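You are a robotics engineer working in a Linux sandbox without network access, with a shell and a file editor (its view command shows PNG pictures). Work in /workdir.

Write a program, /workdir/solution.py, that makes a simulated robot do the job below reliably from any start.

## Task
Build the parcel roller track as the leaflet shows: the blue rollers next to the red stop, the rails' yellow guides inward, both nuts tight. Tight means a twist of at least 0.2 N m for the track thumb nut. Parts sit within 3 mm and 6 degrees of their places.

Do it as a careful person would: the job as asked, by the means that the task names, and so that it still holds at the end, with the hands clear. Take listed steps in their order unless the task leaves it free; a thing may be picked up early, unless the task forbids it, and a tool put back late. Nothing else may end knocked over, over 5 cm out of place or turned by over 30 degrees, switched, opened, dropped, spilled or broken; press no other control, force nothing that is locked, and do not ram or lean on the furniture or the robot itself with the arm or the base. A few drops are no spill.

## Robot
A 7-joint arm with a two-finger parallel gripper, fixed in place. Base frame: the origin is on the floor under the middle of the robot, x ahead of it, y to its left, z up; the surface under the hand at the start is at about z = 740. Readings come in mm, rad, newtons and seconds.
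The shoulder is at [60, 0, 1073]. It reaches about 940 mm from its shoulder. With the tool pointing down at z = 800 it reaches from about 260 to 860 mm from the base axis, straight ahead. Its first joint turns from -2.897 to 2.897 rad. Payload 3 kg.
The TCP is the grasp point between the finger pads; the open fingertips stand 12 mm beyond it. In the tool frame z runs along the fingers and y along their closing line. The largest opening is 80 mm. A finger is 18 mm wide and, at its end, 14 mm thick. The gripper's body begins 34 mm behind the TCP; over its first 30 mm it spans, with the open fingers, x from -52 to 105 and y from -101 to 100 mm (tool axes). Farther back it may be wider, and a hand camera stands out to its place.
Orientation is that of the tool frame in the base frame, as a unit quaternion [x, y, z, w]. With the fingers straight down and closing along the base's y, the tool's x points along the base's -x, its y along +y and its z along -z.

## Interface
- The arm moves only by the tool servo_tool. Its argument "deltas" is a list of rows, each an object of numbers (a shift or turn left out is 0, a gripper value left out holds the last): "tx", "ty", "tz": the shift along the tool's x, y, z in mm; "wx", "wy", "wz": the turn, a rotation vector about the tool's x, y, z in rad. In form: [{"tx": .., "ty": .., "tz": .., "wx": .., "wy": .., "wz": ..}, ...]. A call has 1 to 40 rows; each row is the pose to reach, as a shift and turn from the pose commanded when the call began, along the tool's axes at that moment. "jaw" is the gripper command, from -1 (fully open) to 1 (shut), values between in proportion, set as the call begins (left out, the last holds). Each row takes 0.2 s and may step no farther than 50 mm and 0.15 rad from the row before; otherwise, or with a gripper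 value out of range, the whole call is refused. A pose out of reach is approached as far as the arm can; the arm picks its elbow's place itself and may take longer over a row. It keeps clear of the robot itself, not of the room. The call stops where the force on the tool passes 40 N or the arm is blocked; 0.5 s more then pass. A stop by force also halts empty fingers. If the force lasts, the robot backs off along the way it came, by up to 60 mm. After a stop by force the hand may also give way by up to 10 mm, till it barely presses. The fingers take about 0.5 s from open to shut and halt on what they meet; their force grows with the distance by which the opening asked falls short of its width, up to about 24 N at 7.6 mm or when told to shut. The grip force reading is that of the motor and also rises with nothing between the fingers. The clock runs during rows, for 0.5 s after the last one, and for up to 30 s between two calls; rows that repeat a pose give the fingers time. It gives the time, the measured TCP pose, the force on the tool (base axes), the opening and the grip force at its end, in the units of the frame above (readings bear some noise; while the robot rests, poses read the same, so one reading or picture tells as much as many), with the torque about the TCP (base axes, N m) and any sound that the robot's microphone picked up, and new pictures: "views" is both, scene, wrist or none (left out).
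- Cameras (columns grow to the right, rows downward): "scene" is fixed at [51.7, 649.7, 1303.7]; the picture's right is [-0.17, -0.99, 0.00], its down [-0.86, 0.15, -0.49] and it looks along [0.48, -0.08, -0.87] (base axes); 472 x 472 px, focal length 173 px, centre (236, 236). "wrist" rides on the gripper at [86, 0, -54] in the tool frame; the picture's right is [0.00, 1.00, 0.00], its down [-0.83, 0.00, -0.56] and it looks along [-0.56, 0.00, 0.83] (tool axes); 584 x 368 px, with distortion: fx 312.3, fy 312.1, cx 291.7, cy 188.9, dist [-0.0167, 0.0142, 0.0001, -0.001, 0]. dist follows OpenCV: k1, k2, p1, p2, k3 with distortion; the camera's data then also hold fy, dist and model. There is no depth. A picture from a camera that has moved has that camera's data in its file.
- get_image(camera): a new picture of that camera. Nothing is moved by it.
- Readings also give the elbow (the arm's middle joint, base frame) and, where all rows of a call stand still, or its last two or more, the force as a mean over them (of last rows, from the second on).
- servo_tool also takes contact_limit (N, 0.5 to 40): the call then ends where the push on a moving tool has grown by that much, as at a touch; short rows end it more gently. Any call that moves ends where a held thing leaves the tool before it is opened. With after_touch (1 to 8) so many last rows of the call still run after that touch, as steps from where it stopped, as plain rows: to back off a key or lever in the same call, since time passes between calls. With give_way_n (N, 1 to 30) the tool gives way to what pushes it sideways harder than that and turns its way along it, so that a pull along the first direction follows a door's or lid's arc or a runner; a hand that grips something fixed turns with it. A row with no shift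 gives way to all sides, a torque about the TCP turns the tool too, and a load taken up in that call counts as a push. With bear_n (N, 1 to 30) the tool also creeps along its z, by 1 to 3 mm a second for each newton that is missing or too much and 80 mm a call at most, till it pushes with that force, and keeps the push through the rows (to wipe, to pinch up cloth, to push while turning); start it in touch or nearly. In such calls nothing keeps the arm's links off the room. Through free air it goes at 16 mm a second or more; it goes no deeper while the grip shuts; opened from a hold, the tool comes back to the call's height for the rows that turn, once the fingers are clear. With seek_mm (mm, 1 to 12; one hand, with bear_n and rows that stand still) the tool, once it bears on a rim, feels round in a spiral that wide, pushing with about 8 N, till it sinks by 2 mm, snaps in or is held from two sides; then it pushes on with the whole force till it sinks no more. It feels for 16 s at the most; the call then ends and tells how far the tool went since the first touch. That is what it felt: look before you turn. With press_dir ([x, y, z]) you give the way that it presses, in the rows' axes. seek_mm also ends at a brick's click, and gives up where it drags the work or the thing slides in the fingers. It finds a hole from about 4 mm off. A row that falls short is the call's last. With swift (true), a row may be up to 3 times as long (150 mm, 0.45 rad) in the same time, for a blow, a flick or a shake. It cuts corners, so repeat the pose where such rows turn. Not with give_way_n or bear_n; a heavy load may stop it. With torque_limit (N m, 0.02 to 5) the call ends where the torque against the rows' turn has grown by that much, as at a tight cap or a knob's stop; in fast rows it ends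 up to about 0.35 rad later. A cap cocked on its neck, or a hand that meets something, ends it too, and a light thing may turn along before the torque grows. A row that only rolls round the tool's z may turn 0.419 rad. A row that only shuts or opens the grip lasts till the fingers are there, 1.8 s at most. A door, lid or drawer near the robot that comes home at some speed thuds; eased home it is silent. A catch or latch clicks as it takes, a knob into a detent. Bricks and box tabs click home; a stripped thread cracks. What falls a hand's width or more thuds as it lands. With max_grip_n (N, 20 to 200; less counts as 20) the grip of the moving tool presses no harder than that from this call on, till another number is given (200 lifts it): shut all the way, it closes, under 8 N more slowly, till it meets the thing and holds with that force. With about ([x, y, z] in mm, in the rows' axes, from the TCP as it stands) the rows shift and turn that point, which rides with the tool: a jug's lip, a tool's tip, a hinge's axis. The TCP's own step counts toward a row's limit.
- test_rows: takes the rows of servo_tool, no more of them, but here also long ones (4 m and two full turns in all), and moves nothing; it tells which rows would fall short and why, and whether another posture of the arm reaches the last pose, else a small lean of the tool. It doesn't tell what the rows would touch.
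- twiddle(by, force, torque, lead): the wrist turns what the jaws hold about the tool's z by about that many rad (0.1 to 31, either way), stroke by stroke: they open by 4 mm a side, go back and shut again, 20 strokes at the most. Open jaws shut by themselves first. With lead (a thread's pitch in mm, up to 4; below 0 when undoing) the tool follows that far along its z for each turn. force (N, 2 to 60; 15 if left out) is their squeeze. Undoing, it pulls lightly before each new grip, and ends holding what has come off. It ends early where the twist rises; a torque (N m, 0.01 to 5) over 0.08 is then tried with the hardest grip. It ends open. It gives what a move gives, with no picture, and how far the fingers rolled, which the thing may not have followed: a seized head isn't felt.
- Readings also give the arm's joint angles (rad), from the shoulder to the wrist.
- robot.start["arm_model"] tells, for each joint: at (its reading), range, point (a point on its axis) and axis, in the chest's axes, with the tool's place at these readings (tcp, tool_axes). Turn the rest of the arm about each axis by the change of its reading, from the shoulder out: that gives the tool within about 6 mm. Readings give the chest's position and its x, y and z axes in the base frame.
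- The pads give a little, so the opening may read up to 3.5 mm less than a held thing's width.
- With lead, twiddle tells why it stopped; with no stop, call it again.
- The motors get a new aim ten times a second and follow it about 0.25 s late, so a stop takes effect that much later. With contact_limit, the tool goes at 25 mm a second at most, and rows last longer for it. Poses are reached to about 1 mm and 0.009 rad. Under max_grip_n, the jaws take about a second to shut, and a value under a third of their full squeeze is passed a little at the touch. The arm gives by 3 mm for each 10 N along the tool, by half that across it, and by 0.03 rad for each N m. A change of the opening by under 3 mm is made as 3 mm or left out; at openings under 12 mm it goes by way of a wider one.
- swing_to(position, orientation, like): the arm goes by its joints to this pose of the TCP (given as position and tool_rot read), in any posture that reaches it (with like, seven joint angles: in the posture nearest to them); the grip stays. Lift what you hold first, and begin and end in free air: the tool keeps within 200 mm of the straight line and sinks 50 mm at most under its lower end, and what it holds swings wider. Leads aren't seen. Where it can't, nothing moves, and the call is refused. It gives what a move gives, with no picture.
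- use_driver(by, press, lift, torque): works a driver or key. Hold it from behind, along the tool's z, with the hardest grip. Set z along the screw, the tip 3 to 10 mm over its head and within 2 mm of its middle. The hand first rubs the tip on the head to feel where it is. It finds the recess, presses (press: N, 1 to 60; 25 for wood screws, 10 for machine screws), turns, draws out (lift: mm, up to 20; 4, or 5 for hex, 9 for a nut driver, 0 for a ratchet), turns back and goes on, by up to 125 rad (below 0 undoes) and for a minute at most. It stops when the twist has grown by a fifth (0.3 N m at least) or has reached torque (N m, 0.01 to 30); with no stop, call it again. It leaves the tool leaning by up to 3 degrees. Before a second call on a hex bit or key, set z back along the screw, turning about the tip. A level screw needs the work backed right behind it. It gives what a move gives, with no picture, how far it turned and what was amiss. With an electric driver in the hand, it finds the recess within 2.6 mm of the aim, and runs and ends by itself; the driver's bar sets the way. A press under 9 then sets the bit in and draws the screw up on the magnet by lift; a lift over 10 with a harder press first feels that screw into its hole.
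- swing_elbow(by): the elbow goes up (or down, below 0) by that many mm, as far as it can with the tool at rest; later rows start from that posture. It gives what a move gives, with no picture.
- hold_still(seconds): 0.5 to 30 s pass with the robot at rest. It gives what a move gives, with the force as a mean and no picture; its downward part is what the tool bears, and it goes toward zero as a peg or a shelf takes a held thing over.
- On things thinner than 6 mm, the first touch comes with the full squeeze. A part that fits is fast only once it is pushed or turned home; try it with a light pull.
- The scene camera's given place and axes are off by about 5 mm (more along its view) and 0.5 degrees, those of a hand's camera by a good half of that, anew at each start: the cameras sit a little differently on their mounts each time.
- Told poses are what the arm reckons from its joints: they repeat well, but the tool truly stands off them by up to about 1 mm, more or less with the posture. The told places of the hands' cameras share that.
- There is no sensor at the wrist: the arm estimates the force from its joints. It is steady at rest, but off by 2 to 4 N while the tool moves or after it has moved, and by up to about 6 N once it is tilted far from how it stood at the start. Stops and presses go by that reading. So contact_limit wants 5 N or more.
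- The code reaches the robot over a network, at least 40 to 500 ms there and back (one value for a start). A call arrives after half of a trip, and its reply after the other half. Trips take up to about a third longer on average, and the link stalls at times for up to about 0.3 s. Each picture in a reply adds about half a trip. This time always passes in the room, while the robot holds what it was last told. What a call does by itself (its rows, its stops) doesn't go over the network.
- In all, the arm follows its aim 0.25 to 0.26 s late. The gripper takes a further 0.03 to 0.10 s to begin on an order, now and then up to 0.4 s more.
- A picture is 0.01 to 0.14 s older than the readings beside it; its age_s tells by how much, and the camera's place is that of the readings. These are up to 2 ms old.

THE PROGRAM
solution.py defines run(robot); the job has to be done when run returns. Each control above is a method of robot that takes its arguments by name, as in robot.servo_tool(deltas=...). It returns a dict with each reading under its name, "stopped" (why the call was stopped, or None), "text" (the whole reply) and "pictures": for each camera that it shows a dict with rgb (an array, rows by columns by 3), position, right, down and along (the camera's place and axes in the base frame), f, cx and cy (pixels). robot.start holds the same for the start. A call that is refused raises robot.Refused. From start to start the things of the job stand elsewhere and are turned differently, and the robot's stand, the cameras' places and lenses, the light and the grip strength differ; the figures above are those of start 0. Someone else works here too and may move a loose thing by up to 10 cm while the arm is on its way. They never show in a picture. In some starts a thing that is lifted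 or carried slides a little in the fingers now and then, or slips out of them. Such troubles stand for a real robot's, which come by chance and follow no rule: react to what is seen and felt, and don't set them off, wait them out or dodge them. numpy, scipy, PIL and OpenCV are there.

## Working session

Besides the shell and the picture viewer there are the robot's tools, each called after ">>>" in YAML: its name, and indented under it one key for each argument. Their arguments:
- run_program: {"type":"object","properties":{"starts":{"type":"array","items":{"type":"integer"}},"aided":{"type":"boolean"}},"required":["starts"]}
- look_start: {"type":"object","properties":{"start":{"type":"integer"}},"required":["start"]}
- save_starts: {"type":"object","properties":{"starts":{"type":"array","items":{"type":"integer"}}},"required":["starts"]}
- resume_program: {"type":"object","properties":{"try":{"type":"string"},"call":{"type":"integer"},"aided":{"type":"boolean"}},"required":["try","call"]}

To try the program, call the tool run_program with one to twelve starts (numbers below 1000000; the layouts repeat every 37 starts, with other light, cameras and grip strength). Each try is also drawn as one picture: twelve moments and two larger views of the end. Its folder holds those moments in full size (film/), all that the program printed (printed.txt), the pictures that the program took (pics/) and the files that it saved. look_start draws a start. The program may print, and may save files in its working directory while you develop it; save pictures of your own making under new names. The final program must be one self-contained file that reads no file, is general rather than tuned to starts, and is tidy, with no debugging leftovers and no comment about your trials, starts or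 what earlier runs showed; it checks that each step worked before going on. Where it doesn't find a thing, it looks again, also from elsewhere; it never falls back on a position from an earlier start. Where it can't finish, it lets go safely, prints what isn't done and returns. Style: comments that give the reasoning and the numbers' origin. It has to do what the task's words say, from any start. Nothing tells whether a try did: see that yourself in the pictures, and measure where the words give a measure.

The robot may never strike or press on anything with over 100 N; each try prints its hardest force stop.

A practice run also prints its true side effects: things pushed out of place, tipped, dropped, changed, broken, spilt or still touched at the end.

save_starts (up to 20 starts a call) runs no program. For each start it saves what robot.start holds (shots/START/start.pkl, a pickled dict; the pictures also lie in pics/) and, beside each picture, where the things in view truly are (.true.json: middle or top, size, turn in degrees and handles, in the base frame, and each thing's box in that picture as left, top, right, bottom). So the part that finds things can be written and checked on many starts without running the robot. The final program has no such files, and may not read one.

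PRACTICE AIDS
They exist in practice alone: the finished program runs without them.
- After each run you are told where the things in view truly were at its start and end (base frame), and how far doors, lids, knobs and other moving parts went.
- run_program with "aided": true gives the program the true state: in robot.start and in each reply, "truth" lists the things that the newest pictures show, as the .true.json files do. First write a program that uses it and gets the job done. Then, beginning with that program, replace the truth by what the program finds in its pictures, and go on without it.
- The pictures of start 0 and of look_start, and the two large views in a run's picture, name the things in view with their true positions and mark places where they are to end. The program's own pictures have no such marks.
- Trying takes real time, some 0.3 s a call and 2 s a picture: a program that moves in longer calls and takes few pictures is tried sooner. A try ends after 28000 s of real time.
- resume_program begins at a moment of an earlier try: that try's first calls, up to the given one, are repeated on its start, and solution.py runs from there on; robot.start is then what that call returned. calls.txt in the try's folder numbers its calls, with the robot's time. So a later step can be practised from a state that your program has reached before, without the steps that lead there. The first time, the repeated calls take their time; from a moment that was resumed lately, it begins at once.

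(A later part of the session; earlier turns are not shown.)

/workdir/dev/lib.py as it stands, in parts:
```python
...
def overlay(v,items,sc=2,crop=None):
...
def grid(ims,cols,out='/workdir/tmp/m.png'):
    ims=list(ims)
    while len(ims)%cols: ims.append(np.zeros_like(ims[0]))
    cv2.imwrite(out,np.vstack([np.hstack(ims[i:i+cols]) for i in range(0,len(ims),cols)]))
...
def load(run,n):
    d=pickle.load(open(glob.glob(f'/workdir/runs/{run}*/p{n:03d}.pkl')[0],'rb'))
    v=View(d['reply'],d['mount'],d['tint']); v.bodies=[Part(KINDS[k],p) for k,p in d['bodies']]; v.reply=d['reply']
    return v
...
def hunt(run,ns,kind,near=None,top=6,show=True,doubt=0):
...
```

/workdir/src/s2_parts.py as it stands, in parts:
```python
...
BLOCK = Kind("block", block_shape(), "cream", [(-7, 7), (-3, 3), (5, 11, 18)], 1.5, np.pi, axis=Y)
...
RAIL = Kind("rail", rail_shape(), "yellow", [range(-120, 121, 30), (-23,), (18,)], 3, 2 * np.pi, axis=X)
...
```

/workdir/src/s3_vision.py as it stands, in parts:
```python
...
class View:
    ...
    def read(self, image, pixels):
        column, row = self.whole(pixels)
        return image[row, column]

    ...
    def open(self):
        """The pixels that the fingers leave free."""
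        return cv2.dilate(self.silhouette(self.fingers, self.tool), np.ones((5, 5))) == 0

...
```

```bash
cd /workdir && ls runs | tail; ls runs | grep 025; cat dev/ev.py dev/lib.py dev/plan.py dev/devlog.py dev/force.py dev/rates.py dev/mk.py
```

```text
024_start8
024_start9
025_start11
025_start17
025_start18
025_start19
025_start20
025_start21
025_start22
025_start23
025_start11
025_start17
025_start18
025_start19
025_start20
025_start21
025_start22
025_start23
# compact events of a log: ev.py RUN [filter-regex on seat name] [max events per seat]
import re,sys,glob
for f in sorted(glob.glob(f'/workdir/runs/{sys.argv[1]}*/log.txt')) or [sys.argv[1]]:
    print('==',f.split('/')[-2]); seat=None; ev=[]; pic=0; lim=int(sys.argv[3]) if len(sys.argv)>3 else 12
    def flush():
        if seat and any(e[0]!='P' for e in ev) or len(ev)>1:
            if len(sys.argv)<3 or re.search(sys.argv[2],seat): print(seat+':',' '.join(ev[:lim]),f'..+{len(ev)-lim}' if len(ev)>lim else '')
    def iv(s): return ','.join(str(round(float(x))) for x in s.split())
    for l in open(f):
        m=re.findall(r'\[p(\d+)\]',l); pic=m[-1] if m else pic; l=re.sub(r'\[p\d+\]','',l).rstrip()
        if m:=re.match(r'((block|steel|blue|red|far|near).*?) [\d.]+ \d+$',l): flush(); seat=m[1].replace(' in the','').replace(' wall','').replace(' at',''); ev=[]
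        elif not seat: pass
        elif m:=re.match(r'  DROP .*\[(.*)\]',l): ev.append(f'DROP({iv(m[1])})')
        elif m:=re.match(r'  new (\w+).*?\[(.*?)\] up \[(.*?)\] ([\d.]+)',l): ev.append(f'p{pic}:{m[1]}({iv(m[2])})^'+','.join(f'{float(x):.1f}'.replace('-0.0','0').replace('.0','').replace('0.','.') for x in m[3].split())+f'@{m[4][1:]}')
        elif m:=re.match(r'  plan cost ([\d.]+) \[(.*?)\] -> \[(.*?)\] width (\d+) leans \((.*?)\)',l): ev.append(f'P{float(m[1]):.0f}w{m[4]}L{m[5].replace(" ","/")}' + (f'>{iv(m[3])}' if float(m[3].split()[2])<19 or float(m[3].split()[2])>47 or abs(float(m[3].split()[0]))>131 else ''))
        elif m:=re.match(r'  hunt .* (\d+) \[',l):
            if int(m[1]) in (1,2,8): ev.append('h'+m[1])
        elif m:=re.match(r'  gone (\w+)',l): ev.append(f'p{pic}:gone-'+m[1])
        elif m:=re.match(r'  TROUBLE (.*)',l): ev.append('T:'+m[1].split()[-1])
        elif 'GAVEUP' in l: ev.insert(0,'**GAVEUP**')
        elif 'fall short' in l: ev.append('x')
        elif 'frame again' in l: ev.append('FA')
    flush()
import pickle,glob,os,sys
from scipy.optimize import least_squares
_src=''.join(open(f).read() for f in sorted(glob.glob('/workdir/src/s*.py')))
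exec(compile(_src,'solution','exec'))
def overlay(v,items,sc=2,crop=None):
    im=cv2.resize(v.rgb[:,:,::-1].astype('u1'),None,fx=sc,fy=sc,interpolation=cv2.INTER_CUBIC)
    for sh,po in items:
        _,px,n=v.outline(sh,po)
        if not len(px): continue
        off=v.edges_near(px,n,1.0)
        for u,o in zip((px+0.5)*sc-0.5,off):
            cv2.circle(im,(int(round(u[0])),int(round(u[1]))),1 if sc>2 else 0,(0,255,0) if abs(o)<0.8 else (255,0,255),-1)
    if crop is not None:
        c=((v.project(np.array(crop[0],float))+0.5)*sc).astype(int); h=crop[1]
        im=cv2.copyMakeBorder(im,h,h,h,h,0); c=np.clip(c,0,[im.shape[1]-2*h,im.shape[0]-2*h]); im=im[c[1]:c[1]+2*h,c[0]:c[0]+2*h]
    return im
def grid(ims,cols,out='/workdir/tmp/m.png'):
    ims=list(ims)
    while len(ims)%cols: ims.append(np.zeros_like(ims[0]))
    cv2.imwrite(out,np.vstack([np.hstack(ims[i:i+cols]) for i in range(0,len(ims),cols)]))
KINDS={k.name:k for k in (FRAME,BLOCK,STEEL,BLUE,STOP,RAIL,NUT,LEAFLET)}
def load(run,n):
    d=pickle.load(open(glob.glob(f'/workdir/runs/{run}*/p{n:03d}.pkl')[0],'rb'))
    v=View(d['reply'],d['mount'],d['tint']); v.bodies=[Part(KINDS[k],p) for k,p in d['bodies']]; v.reply=d['reply']
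    return v
import time
def note(*a): pass
def f2(x): return np.array2string(np.array(x,float),precision=2,suppress_small=True,max_line_width=200).replace('\n','')
def hunt(run,ns,kind,near=None,top=6,show=True,doubt=0):
    vs=[load(run,n) for n in ns]; bodies=vs[-1].bodies; fr=bodies[0]
    for v in vs: v.screens=[(b.shape,b.pose) for b in bodies]
    if near is None: near=vs[1].land(vs[1].centre[None],TABLE+20)[0]
    t=time.time(); f=search_fallen(vs,kind,bodies,near,doubt); print(fallen_guesses.n,'starts',round(time.time()-t,1),'s')
    for p in f+[None]+sorted(search_fallen.tried,key=lambda p:-p.score)[:top]:
        print('--' if p is None else ' '.join([f2(apply(inverse(fr.pose),p.middle)),'up',f2(p.pose[2,:3]),f2([p.score]),f2(np.array(getattr(p,'info',[[0]]))[:,0]),str([len(v.outline(p.shape,p.pose)[0]) for v in vs])]))
    if show:
        p=(f+sorted(search_fallen.tried,key=lambda p:-p.score)+[None])[0]
        sc=4 if kind.radius<30 else 2 if kind.radius<80 else 1.2
        grid([overlay(v,[(p.shape,p.pose)] if p else [],sc,(p.middle if p else near,200)) for v in vs],len(vs))
    return vs,f
# offline bench for the planner: bench_at(run, n) rebuilds the state at picture n
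exec(open('/workdir/dev/lib.py').read())
class FakeRobot:
    start=pickle.load(open('/workdir/shots/1/start.pkl','rb'))
    def test_rows(s,deltas): return dict(text='')
def bench_at(run,n):
    arm=Arm(FakeRobot()); seats=leaflet_steps(); b=Bench(arm,seats)
    cache_file=f'/workdir/tmp/bare_{run}.pkl'
    v=load(run,n); b.mount,b.tint=v.pose@np.eye(4),v.tint; arm.reply=v.reply
    if os.path.exists(cache_file): b.bare,b.tabletop=pickle.load(open(cache_file,'rb'))
    else:
        for k in range(6,40):
            w=load(run,k)
            if w.tint is None: continue
            b.review(w)
            if not b.tabletop.any() and sum(x.kind not in (FRAME,LEAFLET) for x in w.bodies)>=20:
                things=np.vstack([apply(x.pose,x.shape.corners) for x in w.bodies if x.kind is not LEAFLET])
                outline=cv2.convexHull(np.array(cells(things),np.int32)[::-1].T.copy())
                b.tabletop|=cv2.dilate(cv2.fillConvexPoly(np.zeros(GRID.shape[:2]),outline,1),np.ones((9,9)))>0
        pickle.dump((b.bare,b.tabletop),open(cache_file,'wb'))
    for p in v.bodies:
        if p.kind is FRAME: b.frame=p
        elif p.kind is LEAFLET: b.leaflet=p
        elif not any(s.kind is p.kind and not s.part and s.admit(p,b.frame) for s in seats): b.loose.append(p)
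    return b
def draw_map(b,extra=(),out='/workdir/tmp/m.png'):
    im=np.zeros((400,400,3),np.uint8); im[b.bare]=(70,70,70); im[b.bare&b.tabletop]=(130,130,130); im[~b.bare&b.tabletop]=(0,0,90)
    r=b.relief(); im[r>TABLE]=np.clip((r[r>TABLE,None]-TABLE)*3+60,0,255)*np.array([0.3,1,0.3])
    for pts,c in extra: im[cells(np.atleast_2d(pts))]=c
    reach=np.linalg.norm((GRID-b.arm.shoulder)[...,:2],axis=2); im[np.abs(reach%200-100)>97.5]//=2
    return cv2.resize(im[150:380,150:400][::-1,::-1],None,fx=3,fy=3,interpolation=cv2.INTER_NEAREST)
import time, pickle
def _fmt(x):
    if isinstance(x,np.ndarray): return '['+' '.join(f'{v:.2f}' for v in x.ravel())+']'
    if isinstance(x,(float,np.floating)): return f'{x:.2f}'
    if isinstance(x,(list,tuple)): return '('+' '.join(map(_fmt,x))+')'
    return str(x)
_log=open('log.txt','w')
def note(*a): print(*map(_fmt,a),file=_log,flush=True)
_view=Bench.view; _n=[0]
def _saving(self):
    r=dict(self.arm.reply); _n[0]+=1
    pickle.dump(dict(reply=r,mount=self.mount,tint=self.tint,bodies=[(b.kind.name,b.pose) for b in self.bodies()]),open(f'p{_n[0]:03d}.pkl','wb'))
    _log.write(f'[p{_n[0]}]')
    return _view(self)
Bench.view=_saving
# forced drops (development only)
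_rng=[None]; _plan={}
_run=run; _travel=Bench.travel; _fill=Fitter.fill
def _ftravel(self,*goals,**o):
    arm=self.arm; part=self.held
    if part and _plan.get('armed') and (goals[-1]-arm.pose)[:3,3].dot((goals[-1]-arm.pose)[:3,3])>40**2:
        _plan['armed']=False; rng=_rng[0]; move=arm.move
        def cut(*way,**oo):
            arm.move=move
            k=int(len(way)*rng.uniform(0.05,1.0)**0.8); k=min(k,len(way)-2)
            move(*way[:k+1],stride=30)
            p=arm.pose; tilt=rng.normal(0,(5 if part.kind is RAIL else 9)*DEG,3)*(1,1,0.3)
            move(nudged(p,np.r_[0,0,rng.uniform(0,10)+(25 if part.kind is RAIL else 8 if part.kind in ROLLERS else 0)*norm(tilt)/0.15,tilt]))
            w=arm.width
            arm.reply=arm.robot.servo_tool(deltas=arm.rows([arm.pose]*2),jaw=float(1-min(80,w+14)/40))
            arm.gripping=0.0
            note("  FORCED",part.kind.name)
            raise Slipped("forced")
        arm.move=cut
    return _travel(self,*goals,**o)
Bench.travel=_ftravel
def _ffill(self,seat):
    _plan['armed']=_rng[0].random()<RATES[seat.kind.name]
    try: _fill(self,seat)
    except GiveUp as e:
        note("  GAVEUP",e); print("GAVEUP",seat.name,e)
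        if self.bench.held or seat.kind is RAIL: raise
Fitter.fill=_ffill
def _ftighten(self,seat): seat.tight=True
if not TIGHTEN: Fitter.tighten=_ftighten
_hunt=Bench.hunt
def _fhunt(self,kind,place):
    _hunt(self,kind,place)
    for p in self.loose:
        if p.kind is STOP and abs(p.pose[2,2])<0.5 and not _plan.get('shots'):
            _plan['shots']=True
            for a in (-90,-30,30,90,150): self.look(p.middle,125,a,8)
            note("  stop closeups")

_print=print
def print(*a,**k):
    if k or not any(w in str(a[0]) for w in ("forced","no longer")): _print(*a,**k)
def run(robot):
    _rng[0]=np.random.default_rng(int(abs(robot.start["pictures"]["wrist"]["rgb"].astype(int).sum()))+SEED)
    _run(robot)
SEED=1; TIGHTEN=True
RATES={"block":0.15,"steel roller":0.0,"blue roller":0.0,"stop":0.8,"rail":0.85,"nut":0.85}
import sys,glob,pickle
src=''.join(open(f).read() for f in sorted(glob.glob('/workdir/src/s*.py')))
for f in sys.argv[1:]:
    src+='\n'+open(f).read()
if 'MOUNTS' in src: src+='\nMOUNTS=%r\n'%pickle.dumps({k:v.tolist() for k,v in pickle.load(open('/workdir/tmp/mounts.pkl','rb')).items()})
src=src.replace('pickle.loads(MOUNTS)[0]','np.array(pickle.loads(MOUNTS)[0])')
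open('/workdir/solution.py','w').write(src.rstrip()+'\n')
```

```bash
cd /workdir && python dev/ev.py 025 2>&1 | cut -c1-260 | head -150
```

```text
== 025_start11
block 0 far: P2w20L5/5 p15:gone-block p15:block(321,-118,12)^0,0,1@.83 T:were P2w20L5/5 p16:gone-block p16:block(291,-147,12)^0,0,1@.88 T:were P2w20L5/5 DROP(-2,63,85) p20:block(58,-14,16)^0,-.1,-1@.74 P2w20L5/5 
block 0 near: P3w20L0/0 DROP(4,-64,77) p39:block(79,-63,40)^1,0,0@.83 P3w20L10/10 
block 50 near: P24w12L30/50>219,-180,2 p46:gone-rail p49:rail(-2,-250,17)^0,0,1@.86 T:were P25w12L30/50>219,-180,2 p50:gone-rail p53:rail(-2,-250,18)^0,0,1@.91 T:were P26w12L35/45>219,-180,2 p54:gone-rail p57:rail(9,-247,9)^0,1,-.2@.60 T:were ..+7
block 100 near: P14w20L31/30>249,-142,15 p77:block(254,-151,6)^0,1,0@.80 P17w22L14/14>292,-148,6 p82:block(298,-139,7)^0,1,0@.79 P25w20L25/55>284,-176,1 p87:block(284,-175,12)^0,0,1@.80 P4w20L10/10 
steel roller 0: P1w26L0/0 DROP(-162,-108,74) p94:steel(-198,-122,18)^0,1,-.1@.75 P1w26L0/0 
steel roller -100: **GAVEUP** 
blue roller 100: P4w26L11/5 DROP(-272,-32,50) p110:blue(-276,-68,19)^0,1,0@.65 P2w26L5/0 
red stop: P1w14L0/0>130,0,6 DROP(211,-16,75) p118:stop(182,-83,7)^1,0,0@.73 P18w62L5/5>305,-123,7 p125:stop(281,-102,7)^1,0,0@.62 P25w60L45/45>280,-102,0 p132:stop(279,-102,32)^0,0,-1@.96 P2w14L5/5>130,0,6 
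far rail: P3w4L10/10 DROP(-2,-248,56) p140:rail(-3,-250,17)^0,0,1@.89 P3w4L10/10 
near rail: **GAVEUP** P6w4L5/5 DROP(-1,-63,124) p148:rail(-5,-47,56)^0,.6,.8@.75 
== 025_start17
block -50 near: P3w20L10/10 DROP(101,-136,59) p35:block(190,-165,6)^0,1,0@.90 P3w20L10/10 
block 100 near: P28w20L25/55>318,-126,0 p49:block(318,-126,11)^0,0,1@.85 P3w12L0/0 
red stop: P1w14L0/0>130,0,6 DROP(130,3,92) p76:stop(131,-5,50)^-.1,-.2,-1@.90 P2w14L9/5>130,0,6 
far rail: **GAVEUP** P3w4L5/5 DROP(0,58,123) p84:rail(2,51,56)^0,0,-1@.87 P16w4L25/40>225,-136,131 p88:rail(2,54,51)^0,.9,.4@.86 T:part 
== 025_start18
block -100 far: P3w12L0/0 DROP(176,-47,59) p24:block(232,-40,6)^0,1,0@.78 P4w20L5/5 
block 100 far: P3w20L5/5 DROP(260,-123,56) p31:block(369,-108,10)^.1,0,-1@.67 P3w20L5/5 p32:gone-block p32:block(219,-191,12)^0,0,1@.77 T:were P4w20L10/10 
block 50 near: P4w20L10/10 DROP(69,-83,59) p45:block(100,-107,6)^0,1,0@.76 P11w20L5/5>225,-146,6 p50:block(227,-135,7)^0,1,0@.79 P16w12L24/35>204,-44,18 p55:block(205,-46,11)^0,0,1@.75 P1w20L1/0 
block -100 near: P23w20L29/50>241,-172,1 p63:block(244,-172,11)^0,0,1@.74 P4w12L6/5 
block 100 near: **GAVEUP** 
far rail: **GAVEUP** P2w4L5/5 DROP(0,57,122) p94:rail(0,52,56)^0,-.9,-.5@.85 
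== 025_start19
block -50 far: P2w20L0/0 DROP(-51,62,56) p17:block(-51,81,36)^0,1,0@.90 P14w20L1/1>-112,-198,7 p22:block(-116,-187,6)^0,1,0@.85 P2w20L5/5 DROP(-8,24,49) p26:block(21,-4,17)^0,0,1@.90 P1w20L1/0 
block -100 far: P3w12L0/0 DROP(-27,10,66) p36:block(-65,17,12)^0,1,0@.88 P3w12L0/0 
block -100 near: P32w20L20/55>246,-201,2 p56:block(244,-200,11)^0,0,1@.84 P4w12L10/10 
block 100 near: P13w20L5/5>274,-189,7 p64:block(281,-179,6)^0,1,0@.85 P25w20L25/55>268,-216,1 p69:block(267,-215,11)^0,0,1@.88 P4w20L10/10 
red stop: P1w14L0/0>130,0,6 DROP(302,-65,77) p96:gone-nut p96:stop(316,-25,8)^1,0,0@.82 p98:nut(320,40,12)^0,1,.2@.70 P28w60L39/50>298,-138,1 T:were P16w60L4/4>281,-187,8 DROP(312,-54,47) p103:stop(306,-18,7)^1,0,0@.81 P16w60L4/4>296,-170,8 p110:stop(298,-140,
far nut: P1w27L0/0 DROP(-4,81,93) p133:nut(-68,74,62)^0,0,-1@.63 P4w27L3/3>286,-138,9 p138:nut(292,-123,13)^.1,1,.2@.73 P19w27L52/25 T:pose p144:nut(291,-122,12)^0,1,.2@.73 P20w27L53/25 FA 
near nut: P16w18L21/45>279,-84,26 p156:nut(-69,73,62)^0,0,-1@.71 T:were P8w18L0/0>274,-98,31 DROP(170,-42,94) p160:nut(301,-20,16)^0,0,-1@.76 P14w18L35/30>282,-87,26 p165:nut(280,-93,12)^0,1,.2@.77 P27w27L6/55>283,-87,3 p170:nut(284,-86,16)^0,0,1@.84 P1w27L0/0
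== 025_start20
block 50 far: P2w20L5/5 DROP(96,-83,72) p23:block(114,-109,11)^0,0,1@.89 P2w20L0/0 
red stop: P1w14L0/0>130,0,6 DROP(185,-18,79) p71:stop(172,-75,10)^1,-.1,0@.73 P107w62L4/4>294,-89,11 p78:stop(268,-102,8)^1,0,0@.80 P17w60L4/4>254,-94,9 p84:stop(268,-102,8)^1,0,0@.77 T:were P17w60L4/4>254,-94,9 p91:stop(255,-61,7)^1,0,0@.73 P24w60L44/45>262,-
far rail: P2w4L0/0 DROP(-5,36,119) p106:rail(-6,32,67)^0,0,1@.97 P1w4L0/0 
far nut: P1w27L0/0 FA 
near nut: P1w27L0/0 FA 
== 025_start21
red stop: P1w14L0/0>130,0,6 DROP(260,-22,79) p65:stop(305,44,7)^1,0,0@.90 P17w60L5/5>210,-201,7 p72:stop(228,-172,8)^1,0,0@.89 P28w60L39/50>225,-173,0 p79:stop(225,-174,33)^0,0,1@.89 P1w14L5/5>130,0,6 
far rail: P2w4L5/5 DROP(-13,-61,120) p87:rail(-11,-76,45)^0,.6,-.8@.96 P5w4L10/10 
near rail: **GAVEUP** 
== 025_start22
block -100 far: **GAVEUP** P3w20L5/5 DROP(-100,62,66) p23:block(-96,64,38)^-.4,.6,.7@.87 
block -100 near: P4w20L10/10 FA 
steel roller -100: P12w26L18/10 T:seat p61:steel(-307,3,20)^0,1,0@.74 P11w26L18/10 FA p72:gone-block p72:steel(-100,0,41)^0,1,0@.80 p72:block(-95,71,36)^0,1,.1@.90 P1w26L3/0 T:seat p81:steel(-102,-1,41)^0,1,.1@.85 P1w26L3/0 ..+4
red stop: P1w14L0/0>130,0,6 DROP(296,-99,78) p102:stop(276,-136,7)^1,0,0@.88 P19w60L1/1>282,-169,7 p109:stop(283,-137,7)^1,0,0@.76 P25w60L44/45>273,-176,-1 p116:stop(273,-175,33)^0,0,1@.95 P1w14L5/5>130,0,6 
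far rail: P2w4L5/5 DROP(-1,-56,108) p124:rail(-9,-76,45)^0,.6,-.8@.99 P6w4L15/15 FA p133:gone-block p133:gone-rail p133:rail(-127,52,54)^.2,.3,.9@.92 h1 h1 h2 h2 ..+3
near rail: **GAVEUP** 
== 025_start23
block 0 far: P1w20L0/0 DROP(27,66,80) p14:block(46,37,12)^0,1,0@.89 P1w20L0/0 
block 50 far: P40w20L19/55>335,-17,1 p25:block(335,-17,11)^0,0,1@.89 P1w20L0/0 
red stop: P1w14L0/0>130,0,6 DROP(222,-77,79) p73:stop(176,-50,30)^0,-1,0@.84 P30w14L35/55>277,-172,0 p78:stop(276,-173,32)^0,0,1@.87 P1w14L5/5>130,0,6 
far rail: P3w4L10/10 DROP(-2,-14,109) p86:rail(-1,-14,76)^.1,0,1@.94 P2w4L5/0 
near rail: P4w4L10/10 DROP(-29,-202,116) p94:rail(-22,-196,33)^-.1,.1,1@.98 P2w4L5/10 
far nut: P1w27L0/0 DROP(84,33,102) p102:nut(78,31,33)^.2,.3,.9@.74 P1w27L5/5 FA 
near nut: **GAVEUP** 
```

```bash
cd /workdir && ls runs/025_start11 | grep -v '^p[0-9]' ; ls runs/025_start11/film; cat dev/show.py; for s in 11 17 18 21 22 23; do ls runs/025_start$s/p*.pkl | tail -1; done
```

```text
calls.txt
film
film.png
log.txt
pics
printed.txt
solution.py
00_0s.png
01_46s.png
02_87s.png
03_123s.png
04_203s.png
05_285s.png
06_413s.png
07_573s.png
08_793s.png
09_934s.png
10_1095s.png
11_1270s.png
exec(open('/workdir/dev/lib.py').read())
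run,sc,cols=sys.argv[1],float(sys.argv[2]),int(sys.argv[3]); ims=[]
for n in sys.argv[4:]:
    v=load(run,int(n)); im=overlay(v,[(b.shape,b.pose) for b in v.bodies],sc); cv2.putText(im,n,(3,16),0,0.6,(0,0,255),2); ims.append(im)
grid(ims,cols)
runs/025_start11/p148.pkl
runs/025_start17/p088.pkl
runs/025_start18/p094.pkl
runs/025_start21/p091.pkl
runs/025_start22/p182.pkl
runs/025_start23/p110.pkl
```

```bash
cd /workdir && cat > tmp/a.py <<'E'
exec(open('/workdir/dev/lib.py').read())
ims=[]
for run,n in (('025_start11',147),('025_start17',83),('025_start17',87),('025_start18',93),('025_start21',91),('025_start23',110)):
    v=load(run,n); im=overlay(v,[],1); cv2.putText(im,f'{run} {n}',(3,16),0,0.6,(0,0,255),2); ims.append(im)
grid(ims,2)
E
python tmp/a.py
```

```text
(no output)
```

View /workdir/tmp/m.png

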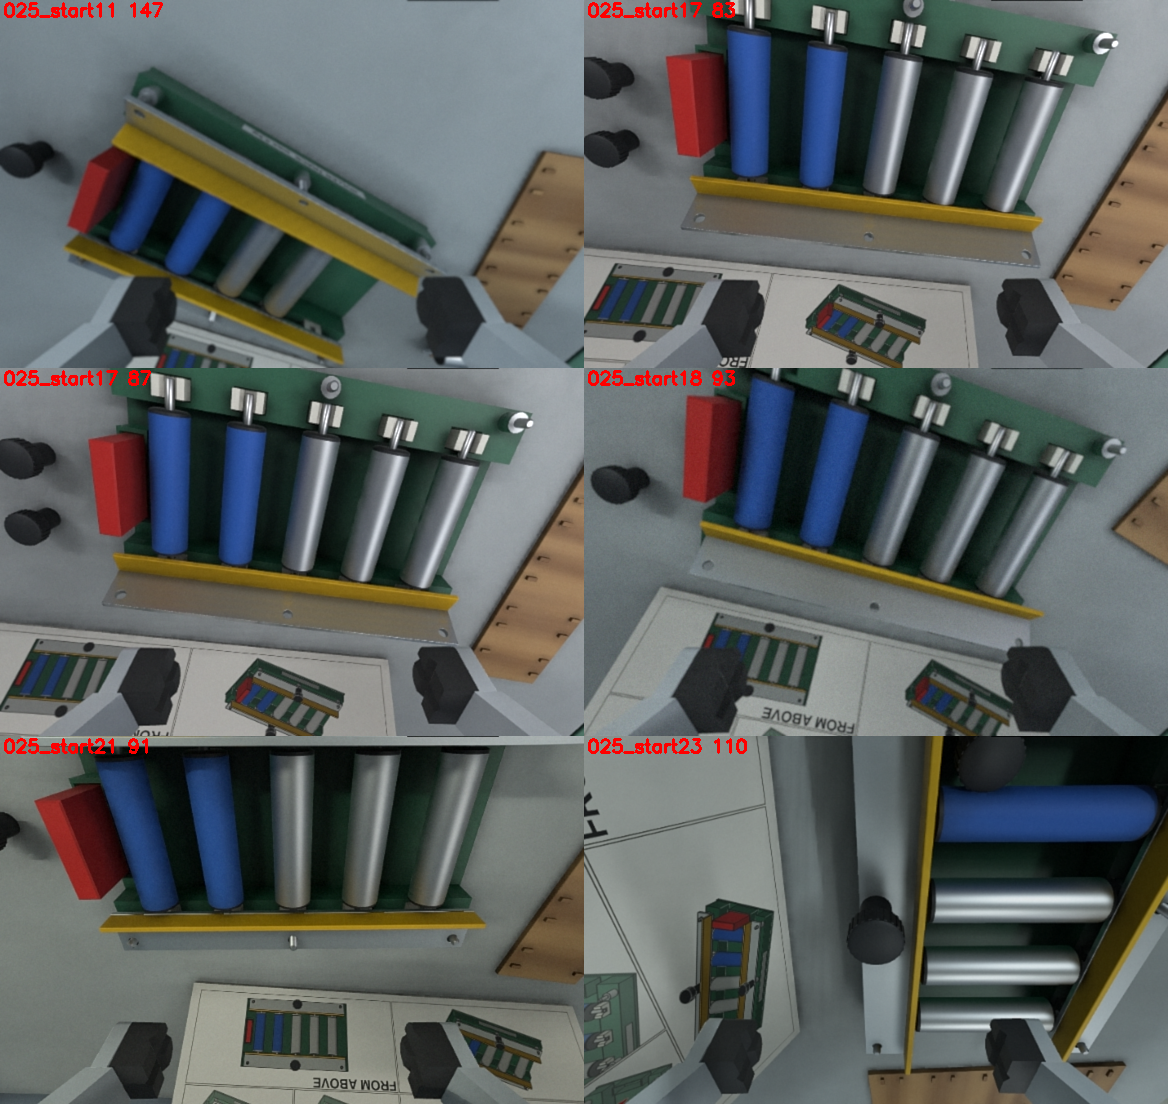

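```bash
cd /workdir && cat > tmp/a.py <<'E'
exec(open('/workdir/dev/lib.py').read())
ims=[]
for run,n in (('025_start21',86),('025_start22',123),('025_start22',22),('025_start22',23),('025_start18',66),('025_start23',101)):
    v=load(run,n); im=overlay(v,[],1); cv2.putText(im,f'{run} {n}',(3,16),0,0.6,(0,0,255),2); ims.append(im)
grid(ims,2)
E
python tmp/a.py; grep -n -A6 "block at 100 in the near" runs/025_start18/log.txt | cut -c1-250; grep -n -B12 "GAVEUP" runs/025_start23/log.txt | cut -c1-200
```

```text
167:block at 100 in the near wall 546.60 137
168-  GAVEUP no grip
169-steel roller at 0 546.60 141
170-  plan cost 0.89 [-279.12 -205.02 19.17] -> [0.00 -0.00 37.00] width 26 leans (0 0) yaws (29 -20) room 7.00 12.00 147
171-[p67]  hover [-0.40 -0.36 0.00] 1.68 ()
172-  shut None 24.80 [-0.21 0.43 0.30]
173-[p68]  in hand [-0.18 0.01 0.45] [0.00 -0.15 -0.16] 0.76
266-  frame [0.29 -0.23 -0.00] 0.03 0.71 50
267-  press 1.60 [0.40 -0.10 3.00]
268-  down [-0.01 0.07 -0.40] [-0.10 0.70 0.70]
269-[p105][p106]  inspect 0.83 ((0.88 1.35 0.04 1.00) (0.79 1.35 0.17 1.00))
270-  off seat [-0.12 0.08 5.90] 0.98
271-  twiddle 17.63 7  [408.70 669.10 820.30] ()
272-  twiddle 15.71 6  [408.60 669.40 817.80] ()
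273-  twiddle 6.35 5 the twist at the wrist rose to the torque asked for [408.00 669.70 817.20] ()
274-[p107][p108]  frame again 0.48 [-0.11 1.73 0.00] 0.01
275-[p109][p110]  inspect 0.82 ((0.88 1.35 0.03 0.84) (0.76 1.35 0.16 0.84))
276-  off seat [-0.08 -0.10 -0.64] 1.31
277-near nut 1018.10 134
278:  GAVEUP no grip
```

View /workdir/tmp/m.png

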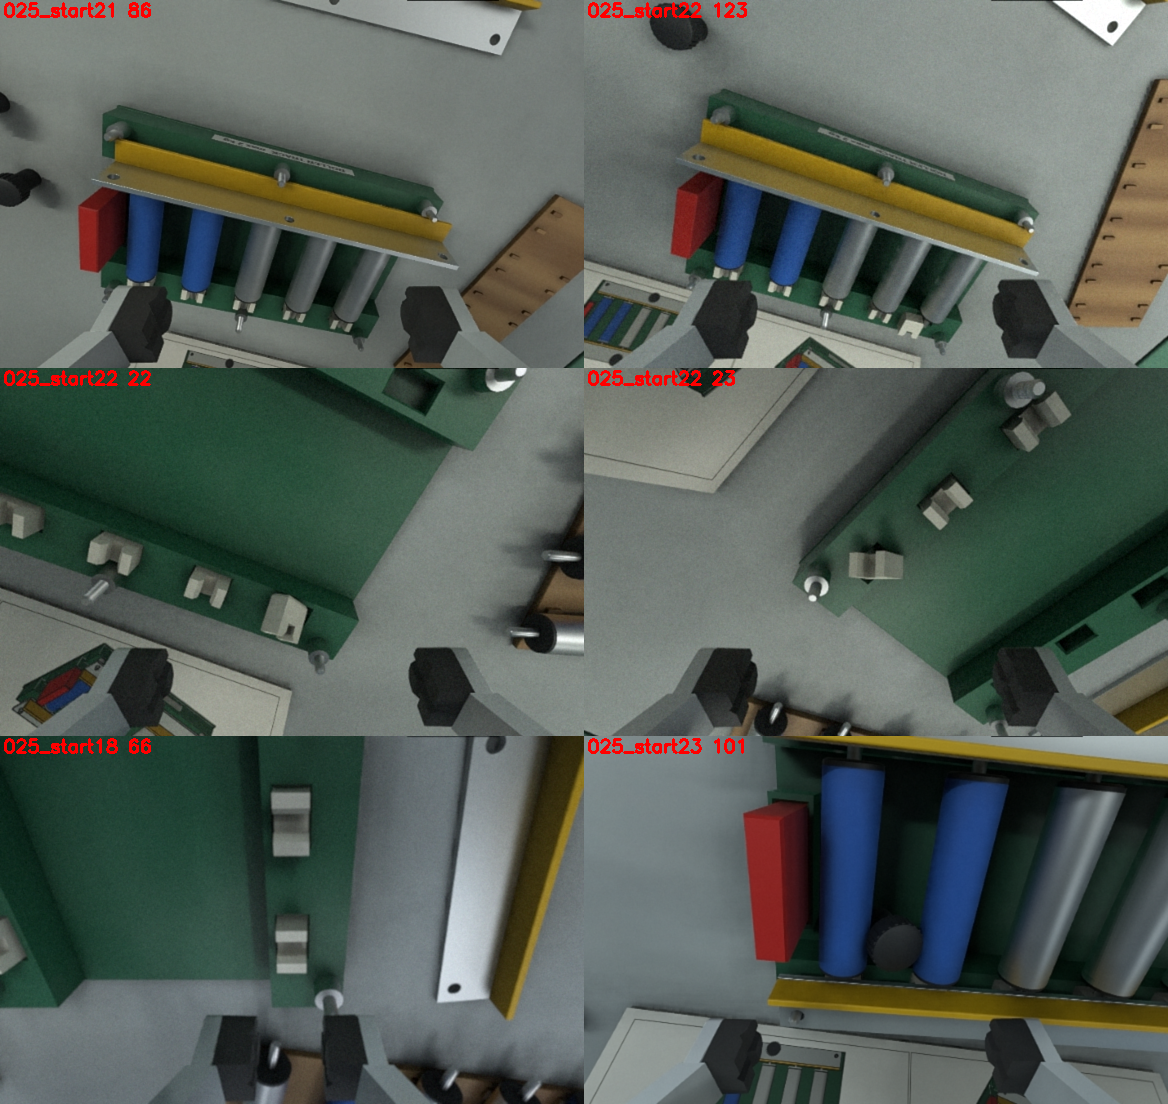

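```bash
cd /workdir && grep -h "new rail" runs/025_start{11,17,18,21,22}/log.txt | cut -c1-220; grep -h "new block" runs/025_start18/log.txt | cut -c1-120 | tail -12; cat tmp/t3.py; cat tmp/t6.py | head -30
```

```text
  new rail [15.12 -179.70 18.18] up [0.00 0.00 1.00] 0.90 ((0.99 1.00 0.00 0.69))
  new rail [-0.67 -250.59 18.18] up [0.00 0.00 1.00] 0.95 ((0.95 1.00 0.00 1.00))
  new rail [-2.23 -249.58 17.31] up [0.00 -0.00 1.00] 0.86 ((0.87 1.00 0.00 1.00) (0.91 1.00 0.00 1.00) (0.81 1.00 0.00 1.00))
  new rail [-2.14 -249.59 17.86] up [-0.00 -0.00 1.00] 0.91 ((0.86 1.00 0.00 1.00) (0.91 1.00 0.00 1.00) (0.96 1.00 0.00 1.00))
  new rail [9.16 -246.53 9.13] up [-0.00 0.98 -0.19] 0.60 ((0.90 1.00 0.01 1.00) (0.94 1.00 0.00 1.00) (0.30 1.00 0.01 1.00))
  new rail [-2.15 -249.52 17.42] up [-0.00 0.00 1.00] 0.91 ((0.85 1.00 0.00 1.00) (0.92 1.00 0.00 1.00) (0.97 1.00 0.00 1.00))
  new rail [-2.84 -250.31 16.89] up [0.00 0.00 1.00] 0.89 ((0.86 1.00 0.00 1.00) (0.88 1.00 0.00 1.00) (0.93 1.00 0.00 1.00))
  new rail [-4.65 -47.32 56.41] up [-0.01 0.62 0.78] 0.75 ((0.71 1.00 0.00 1.00) (0.78 1.00 0.00 0.92) (0.76 1.00 0.00 0.92))
  new rail [5.76 -171.13 17.66] up [0.00 0.00 1.00] 0.87 ((1.00 1.00 0.00 0.62))
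  new rail [-113.35 -228.59 17.66] up [0.00 0.00 1.00] 0.87 ((0.96 1.00 0.00 0.67))
  new rail [2.20 50.90 55.73] up [0.00 -0.02 -1.00] 0.87 ((0.62 1.00 0.00 1.00) (1.00 1.00 0.00 1.00) (0.99 0.89 0.00 1.00))
  new rail [1.95 53.89 51.20] up [-0.01 0.91 0.41] 0.86 ((0.84 1.00 0.00 1.00) (0.86 1.00 0.00 0.96) (0.87 1.00 0.00 1.00))
  new rail [-23.56 -168.60 18.10] up [0.00 0.00 1.00] 0.82 ((1.00 1.00 0.00 0.54))
  new rail [35.47 -269.99 18.10] up [0.00 0.00 1.00] 0.76 ((0.88 1.00 0.00 0.61))
  new rail [-0.38 51.66 55.83] up [-0.00 -0.89 -0.46] 0.85 ((0.60 1.00 0.03 1.00) (0.99 1.00 0.01 1.00) (0.96 1.00 0.00 1.00))
  new rail [-2.85 -229.43 18.19] up [0.00 0.00 1.00] 0.82 ((1.00 1.00 0.00 0.54))
  new rail [-25.93 -152.89 18.19] up [0.00 0.00 1.00] 0.81 ((1.00 1.00 0.00 0.52))
  new rail [-10.79 -76.17 45.18] up [-0.00 0.59 -0.81] 0.96 ((0.88 1.00 0.00 1.00) (1.00 1.00 0.00 1.00) (1.00 1.00 0.00 1.00))
  new rail [-2.34 -190.52 17.16] up [0.00 0.00 1.00] 0.85 ((1.00 1.00 0.00 0.58))
  new rail [123.69 -293.07 17.16] up [0.00 0.00 1.00] 0.69 ((0.83 1.00 0.00 0.54))
  new rail [-8.92 -75.51 44.98] up [-0.00 0.60 -0.80] 0.99 ((0.97 1.00 0.00 0.99) (1.00 1.00 0.00 0.93) (0.99 1.00 0.01 1.00))
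  new rail [-126.60 52.33 54.10] up [0.17 0.30 0.94] 0.92 ((1.00 1.00 0.00 0.56) (0.97 1.00 0.00 0.91) (1.00 1.00 0.01 0.77))
  new rail [-2.42 -74.63 47.63] up [0.00 1.00 0.01] 0.70 ((0.72 1.00 0.00 0.89) (0.51 1.00 0.00 0.95) (0.86 1.00 0.00 0.98))
  new block [274.40 -169.33 11.43] up [0.00 0.00 1.00] 0.81 ((0.81 1.00 0.00 1.00))
  new block [143.95 -186.00 11.43] up [0.00 0.00 1.00] 0.72 ((0.72 1.00 0.00 1.00))
  new block [166.43 -153.88 11.43] up [0.00 0.00 1.00] 0.70 ((0.70 1.00 0.00 1.00))
  new block [244.94 -127.87 11.43] up [0.00 0.00 1.00] 0.70 ((0.70 1.00 0.00 1.00))
  new block [349.54 -143.81 11.43] up [0.00 0.00 1.00] 0.70 ((0.70 1.00 0.00 1.00))
  new block [232.13 -40.25 6.28] up [-0.00 1.00 -0.01] 0.78 ((0.72 1.00 0.00 1.00) (0.83 1.00 0.00 1.00) (0.78 1.00 0.00
  new block [369.18 -108.14 10.42] up [0.10 -0.01 -0.99] 0.67 ((0.70 1.00 0.00 1.00) (0.64 1.00 0.02 1.00))
  new block [219.20 -190.52 11.51] up [0.00 0.00 1.00] 0.77 ((0.77 1.00 0.09 1.00))
  new block [100.05 -106.57 5.94] up [0.01 1.00 -0.00] 0.76 ((0.66 1.00 0.00 1.00) (0.83 1.00 0.00 1.00) (0.79 1.00 0.00
  new block [226.92 -135.03 6.53] up [0.00 1.00 0.03] 0.79 ((0.87 1.00 0.00 1.00) (0.83 1.00 0.00 1.00) (0.66 1.00 0.00 
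  new block [204.57 -45.71 11.21] up [0.01 -0.01 1.00] 0.75 ((0.86 1.00 0.00 1.00) (0.81 1.00 0.00 1.00) (0.58 1.00 0.00
  new block [243.66 -171.53 11.17] up [0.01 0.01 1.00] 0.74 ((0.82 1.00 0.00 1.00) (0.77 1.00 0.00 1.00) (0.62 1.00 0.00
exec(open('/workdir/dev/plan.py').read())
b=bench_at('024_start17',109); arm=b.arm; p=[x for x in b.loose if x.kind is STEEL][0]; ob=b.obstacles(p)
print(f2(p.pose))
def stretch(pose):
    o=pose[:3,3]-207*pose[:3,2]-arm.shoulder; return norm(o-88*unit(o-(o@pose[:3,2])*pose[:3,2]))
R=[]
for g in grips_of(STEEL):
    t=p.pose@g.pose
    if stretch(t)<720 and lean_of(t)<50*DEG: R.append((stretch(t),lean_of(t)/DEG,np.arcsin(t[2,1])/DEG,g.pose[2,3],g.cost,arm.strain(t),room(t,g.opening,ob),room_to_pick(p,g,ob),(arm.split(t)[6]-arm.bearing(p.middle))/DEG))
R=np.array(R); print(len(R)); np.set_printoptions(precision=1,suppress=True,linewidth=200)
R=R[(R[:,7]>-2.5)|(np.abs(R[:,2])<6)]; print(R[np.argsort(R[:,1])][:45])
exec(open('/workdir/dev/plan.py').read())
def note(*a): print(*[f2(x) if isinstance(x,np.ndarray) else round(x,1) if isinstance(x,float) else x for x in a]) if 'plan' in a[0] else None
for k in (BLOCK,STEEL,STOP,RAIL,NUT): t=time.time(); print(k.name,len(grips_of(k)),round(time.time()-t,1))
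for run,n,kind in (('024_start14',61,BLOCK),('024_start16',110,BLOCK),('024_start12',85,BLOCK),('024_start17',109,STEEL),('024_start12',210,STOP),('024_start13',119,STOP),('024_start8',109,STOP),('024_start16',217,STOP),('024_start14',172,STOP)):
    b=bench_at(run,n); P=Planner(b.arm,b); ps=[x for x in b.loose if x.kind is kind]; p=min(ps,key=lambda x:x.pose[2,2]); t=time.time()
    seat=[s for s in b.seats if s.kind is kind and not s.part][-1]; print(run,kind.name,f2(p.pose[2,:3]))
    for _ in range(3):
        if P.to_seat([p],seat): break
        plan=P.to_table(p)
        if not plan: print('  NONE'); break
        p.pose=plan[2]; print('    up',f2(p.pose[2,:3]))
        if p.pose[2,2]>0.9: break
    print('  ',round(time.time()-t,1),'s')
```

```bash
cd /workdir && cat > tmp/a.py <<'E'
exec(open('/workdir/dev/lib.py').read())
ims=[]
for run,n in (('025_start21',87),('025_start18',94),('025_start17',84)):
    vs,f=hunt(run,(n-2,n-1,n),RAIL,show=False,top=4)
    for v in vs: ims.append(overlay(v,[(f[0].shape,f[0].pose)],1))
grid(ims,3)
E
python tmp/a.py
```

```text
1751 starts 14.5 s
[-16.57 -74.14  44.09] up [-0.    0.64 -0.77] [0.98] [0.93 1.   1.  ] [67, 67, 134]
[ -5.68 -67.    51.17] up [-0.    0.83 -0.56] [0.64] [0.95 0.97 0.93] [66, 67, 134]
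--
[-16.57 -74.14  44.09] up [-0.    0.64 -0.77] [0.98] [0.93 1.   1.  ] [67, 67, 134]
[ -4.74 -74.21  44.12] up [-0.    0.64 -0.77] [0.97] [0.93 0.99 0.99] [67, 67, 134]
[  1.38 -73.39  43.63] up [-0.   -0.92 -0.39] [0.91] [1.   0.99 0.97] [63, 120, 66]
[  7.49 -73.42  43.65] up [-0.   -0.92 -0.39] [0.81] [0.75 0.94 0.95] [69, 125, 65]
1653 starts 14.2 s
[-5.93 51.1  55.95] up [-0.    0.74  0.67] [0.76] [0.88 0.78 0.6 ] [319, 298, 320]
[-6.18 55.96 45.03] up [ 0.    0.3  -0.95] [0.88] [0.67 1.   0.97] [67, 67, 67]
--
[ 4.87 53.25 52.58] up [-0.   -0.05 -1.  ] [0.95] [0.99 0.98 0.97] [67, 65, 67]
[-6.18 55.96 45.03] up [ 0.    0.3  -0.95] [0.88] [0.67 1.   0.97] [67, 67, 67]
[ 8.93 51.7  55.88] up [-0.   -0.89 -0.46] [0.85] [0.71 0.96 0.9 ] [68, 136, 67]
[-3.65 51.61 55.88] up [-0.   -0.88 -0.47] [0.85] [0.6  0.99 0.97] [67, 136, 67]
2296 starts 18.1 s
[ 1.55 52.18 51.66] up [ 0.    0.25 -0.97] [1.] [1. 1. 1.] [67, 61, 67]
[13.05 69.37 40.26] up [ 0.    0.75 -0.66] [0.68] [0.72 0.93 0.99] [74, 67, 129]
--
[ 1.55 52.18 51.66] up [ 0.    0.25 -0.97] [1.] [1. 1. 1.] [67, 61, 67]
[-1.92 52.2  51.43] up [ 0.    0.26 -0.97] [1.] [1. 1. 1.] [67, 61, 67]
[ 2.68 53.04 49.97] up [ 0.    0.29 -0.96] [1.] [1. 1. 1.] [67, 59, 67]
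[ 2.68 53.04 49.97] up [ 0.    0.29 -0.96] [1.] [1. 1. 1.] [67, 59, 67]solution:701: RuntimeWarning: Mean of empty slice.
numpy/_core/_methods.py:136: RuntimeWarning: invalid value encountered in divide
  ret = um.true_divide(
```

View /workdir/tmp/m.png

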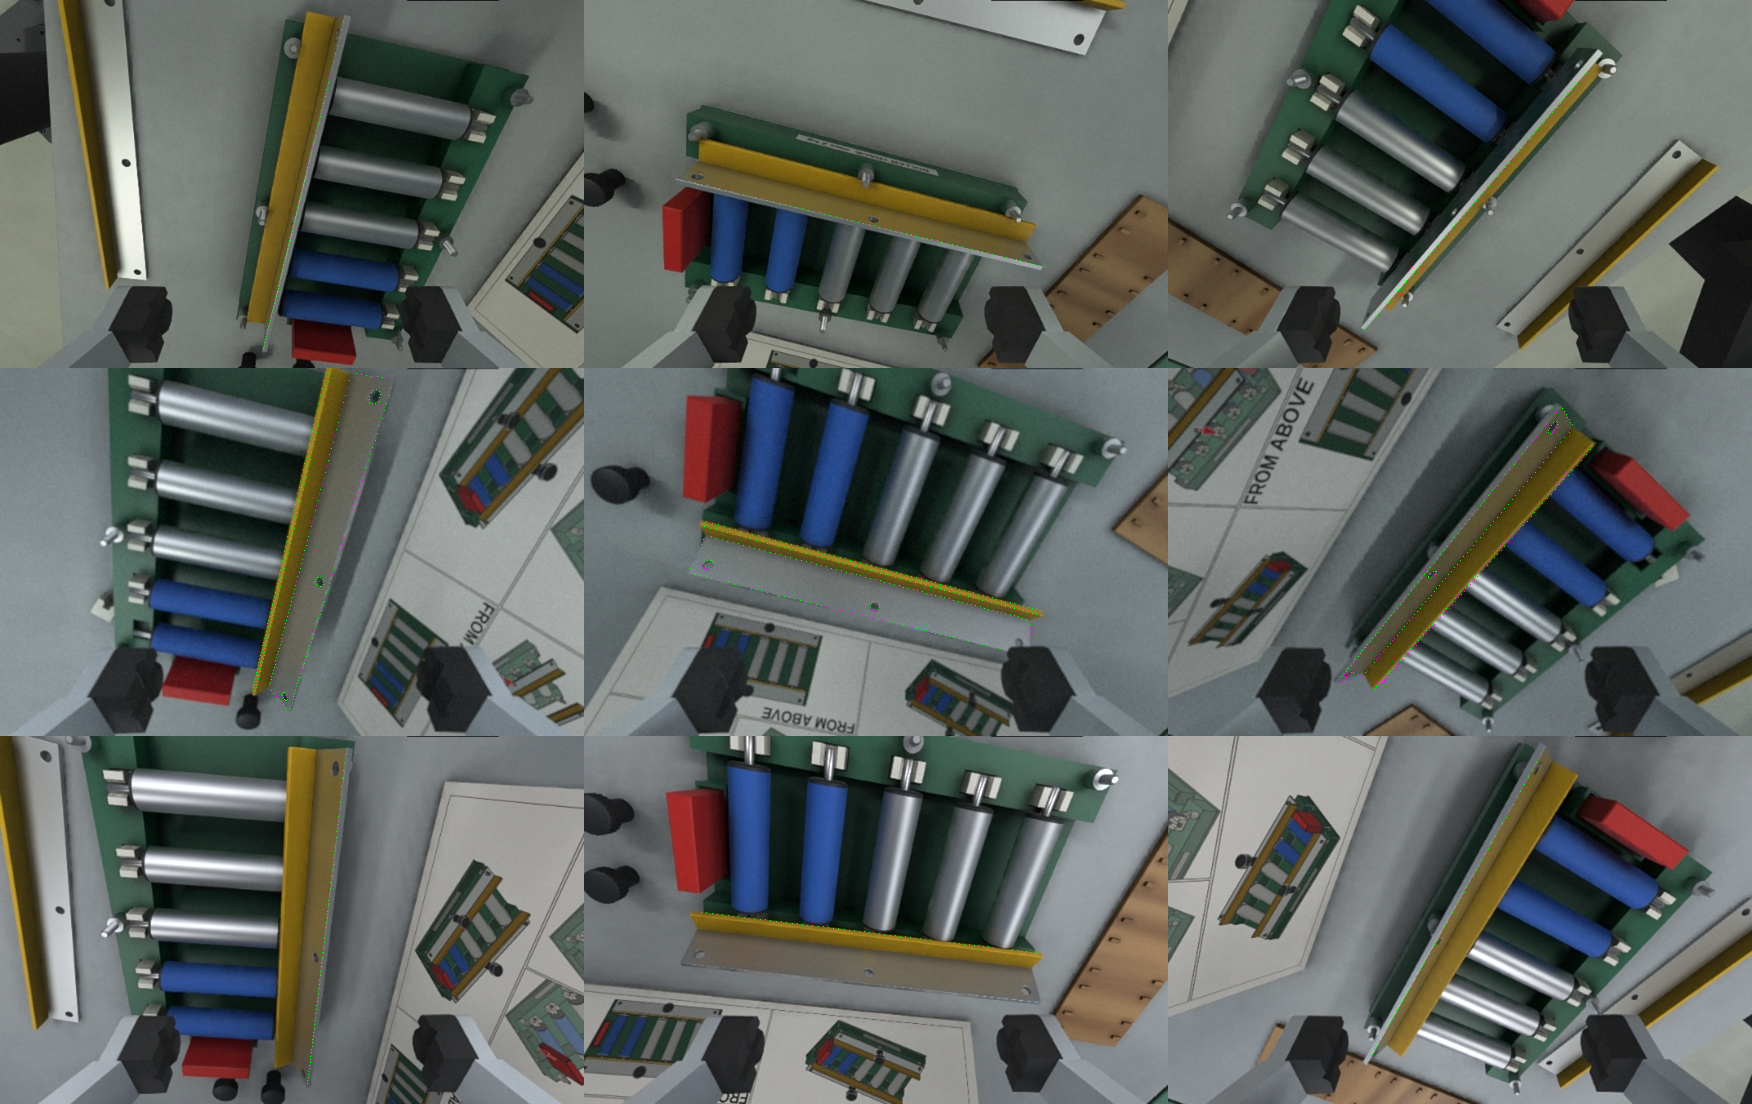

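```bash
cd /workdir && grep -n -A22 "block at 100 in the far" runs/025_start18/log.txt | cut -c1-200; cat > tmp/a.py <<'E'
exec(open('/workdir/dev/lib.py').read())
vs,f=hunt('025_start18',(26,27,28),BLOCK,show=False,top=4)
ims=[]
for n in (26,27,28,29,30,31):
    v=load('025_start18',n); ims.append(overlay(v,[(b.shape,b.pose) for b in load('025_start18',33).bodies if b.kind is BLOCK],1))
grid(ims,3)
E
python tmp/a.py
```

```text
72:block at 100 in the far wall 190.60 44
73-  plan cost 3.35 [274.04 -168.82 11.51] -> [100.00 64.00 20.00] width 20 leans (5 5) yaws (18 -10) room 12.00 3.23 48
74-[p28]  hover [0.15 -0.03 0.00] 2.04 ()
75-  shut None 18.90 [0.04 0.06 -0.53]
76-  FORCED block
77-  DROP block [260.27 -122.88 56.06]
78-[p29][p30][p31]  hunt block 0 [260.27 -122.88 20.17] 49
79-  new block [369.18 -108.14 10.42] up [0.10 -0.01 -0.99] 0.67 ((0.70 1.00 0.00 1.00) (0.64 1.00 0.02 1.00))
80-  plan cost 3.46 [143.99 -185.64 11.51] -> [100.00 64.00 20.00] width 20 leans (5 5) yaws (-1 -10) room 12.00 3.23 80
81-[p32]  gone block [143.99 -185.64 11.51] 0.04 ((0.09 0.35 0.00 1.00))
82-  new block [219.20 -190.52 11.51] up [0.00 0.00 1.00] 0.77 ((0.77 1.00 0.09 1.00))
83-  hover [0.00 0.00 0.00] 0 GONE
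84-  TROUBLE things are no longer where they were
85-  plan cost 4.06 [262.66 -236.10 11.51] -> [100.00 64.00 20.00] width 20 leans (10 10) yaws (-8 -10) room 12.00 2.57 84
86-   test_rows every row is in reach
87-[p33]  hover [0.37 0.08 0.00] 2.02 ()
88-  shut None 19.20 [0.26 0.04 -0.69]
89-[p34]  in hand [-0.15 0.03 -0.09] [0.04 0.50 -0.10] 0.73
90-  frame [-0.37 0.36 0.00] 0.07 0.86 145
91-  press 1.81 [-0.50 -1.10 2.90]
92-  down [0.11 0.21 -0.19] [-0.10 -0.70 0.90]
93-[p35]  inspect 0.96 ((0.97 1.35 0.00 0.82))
94-  off seat [0.19 -0.03 0.00] 0.52
0 starts 0.2 s
--
```

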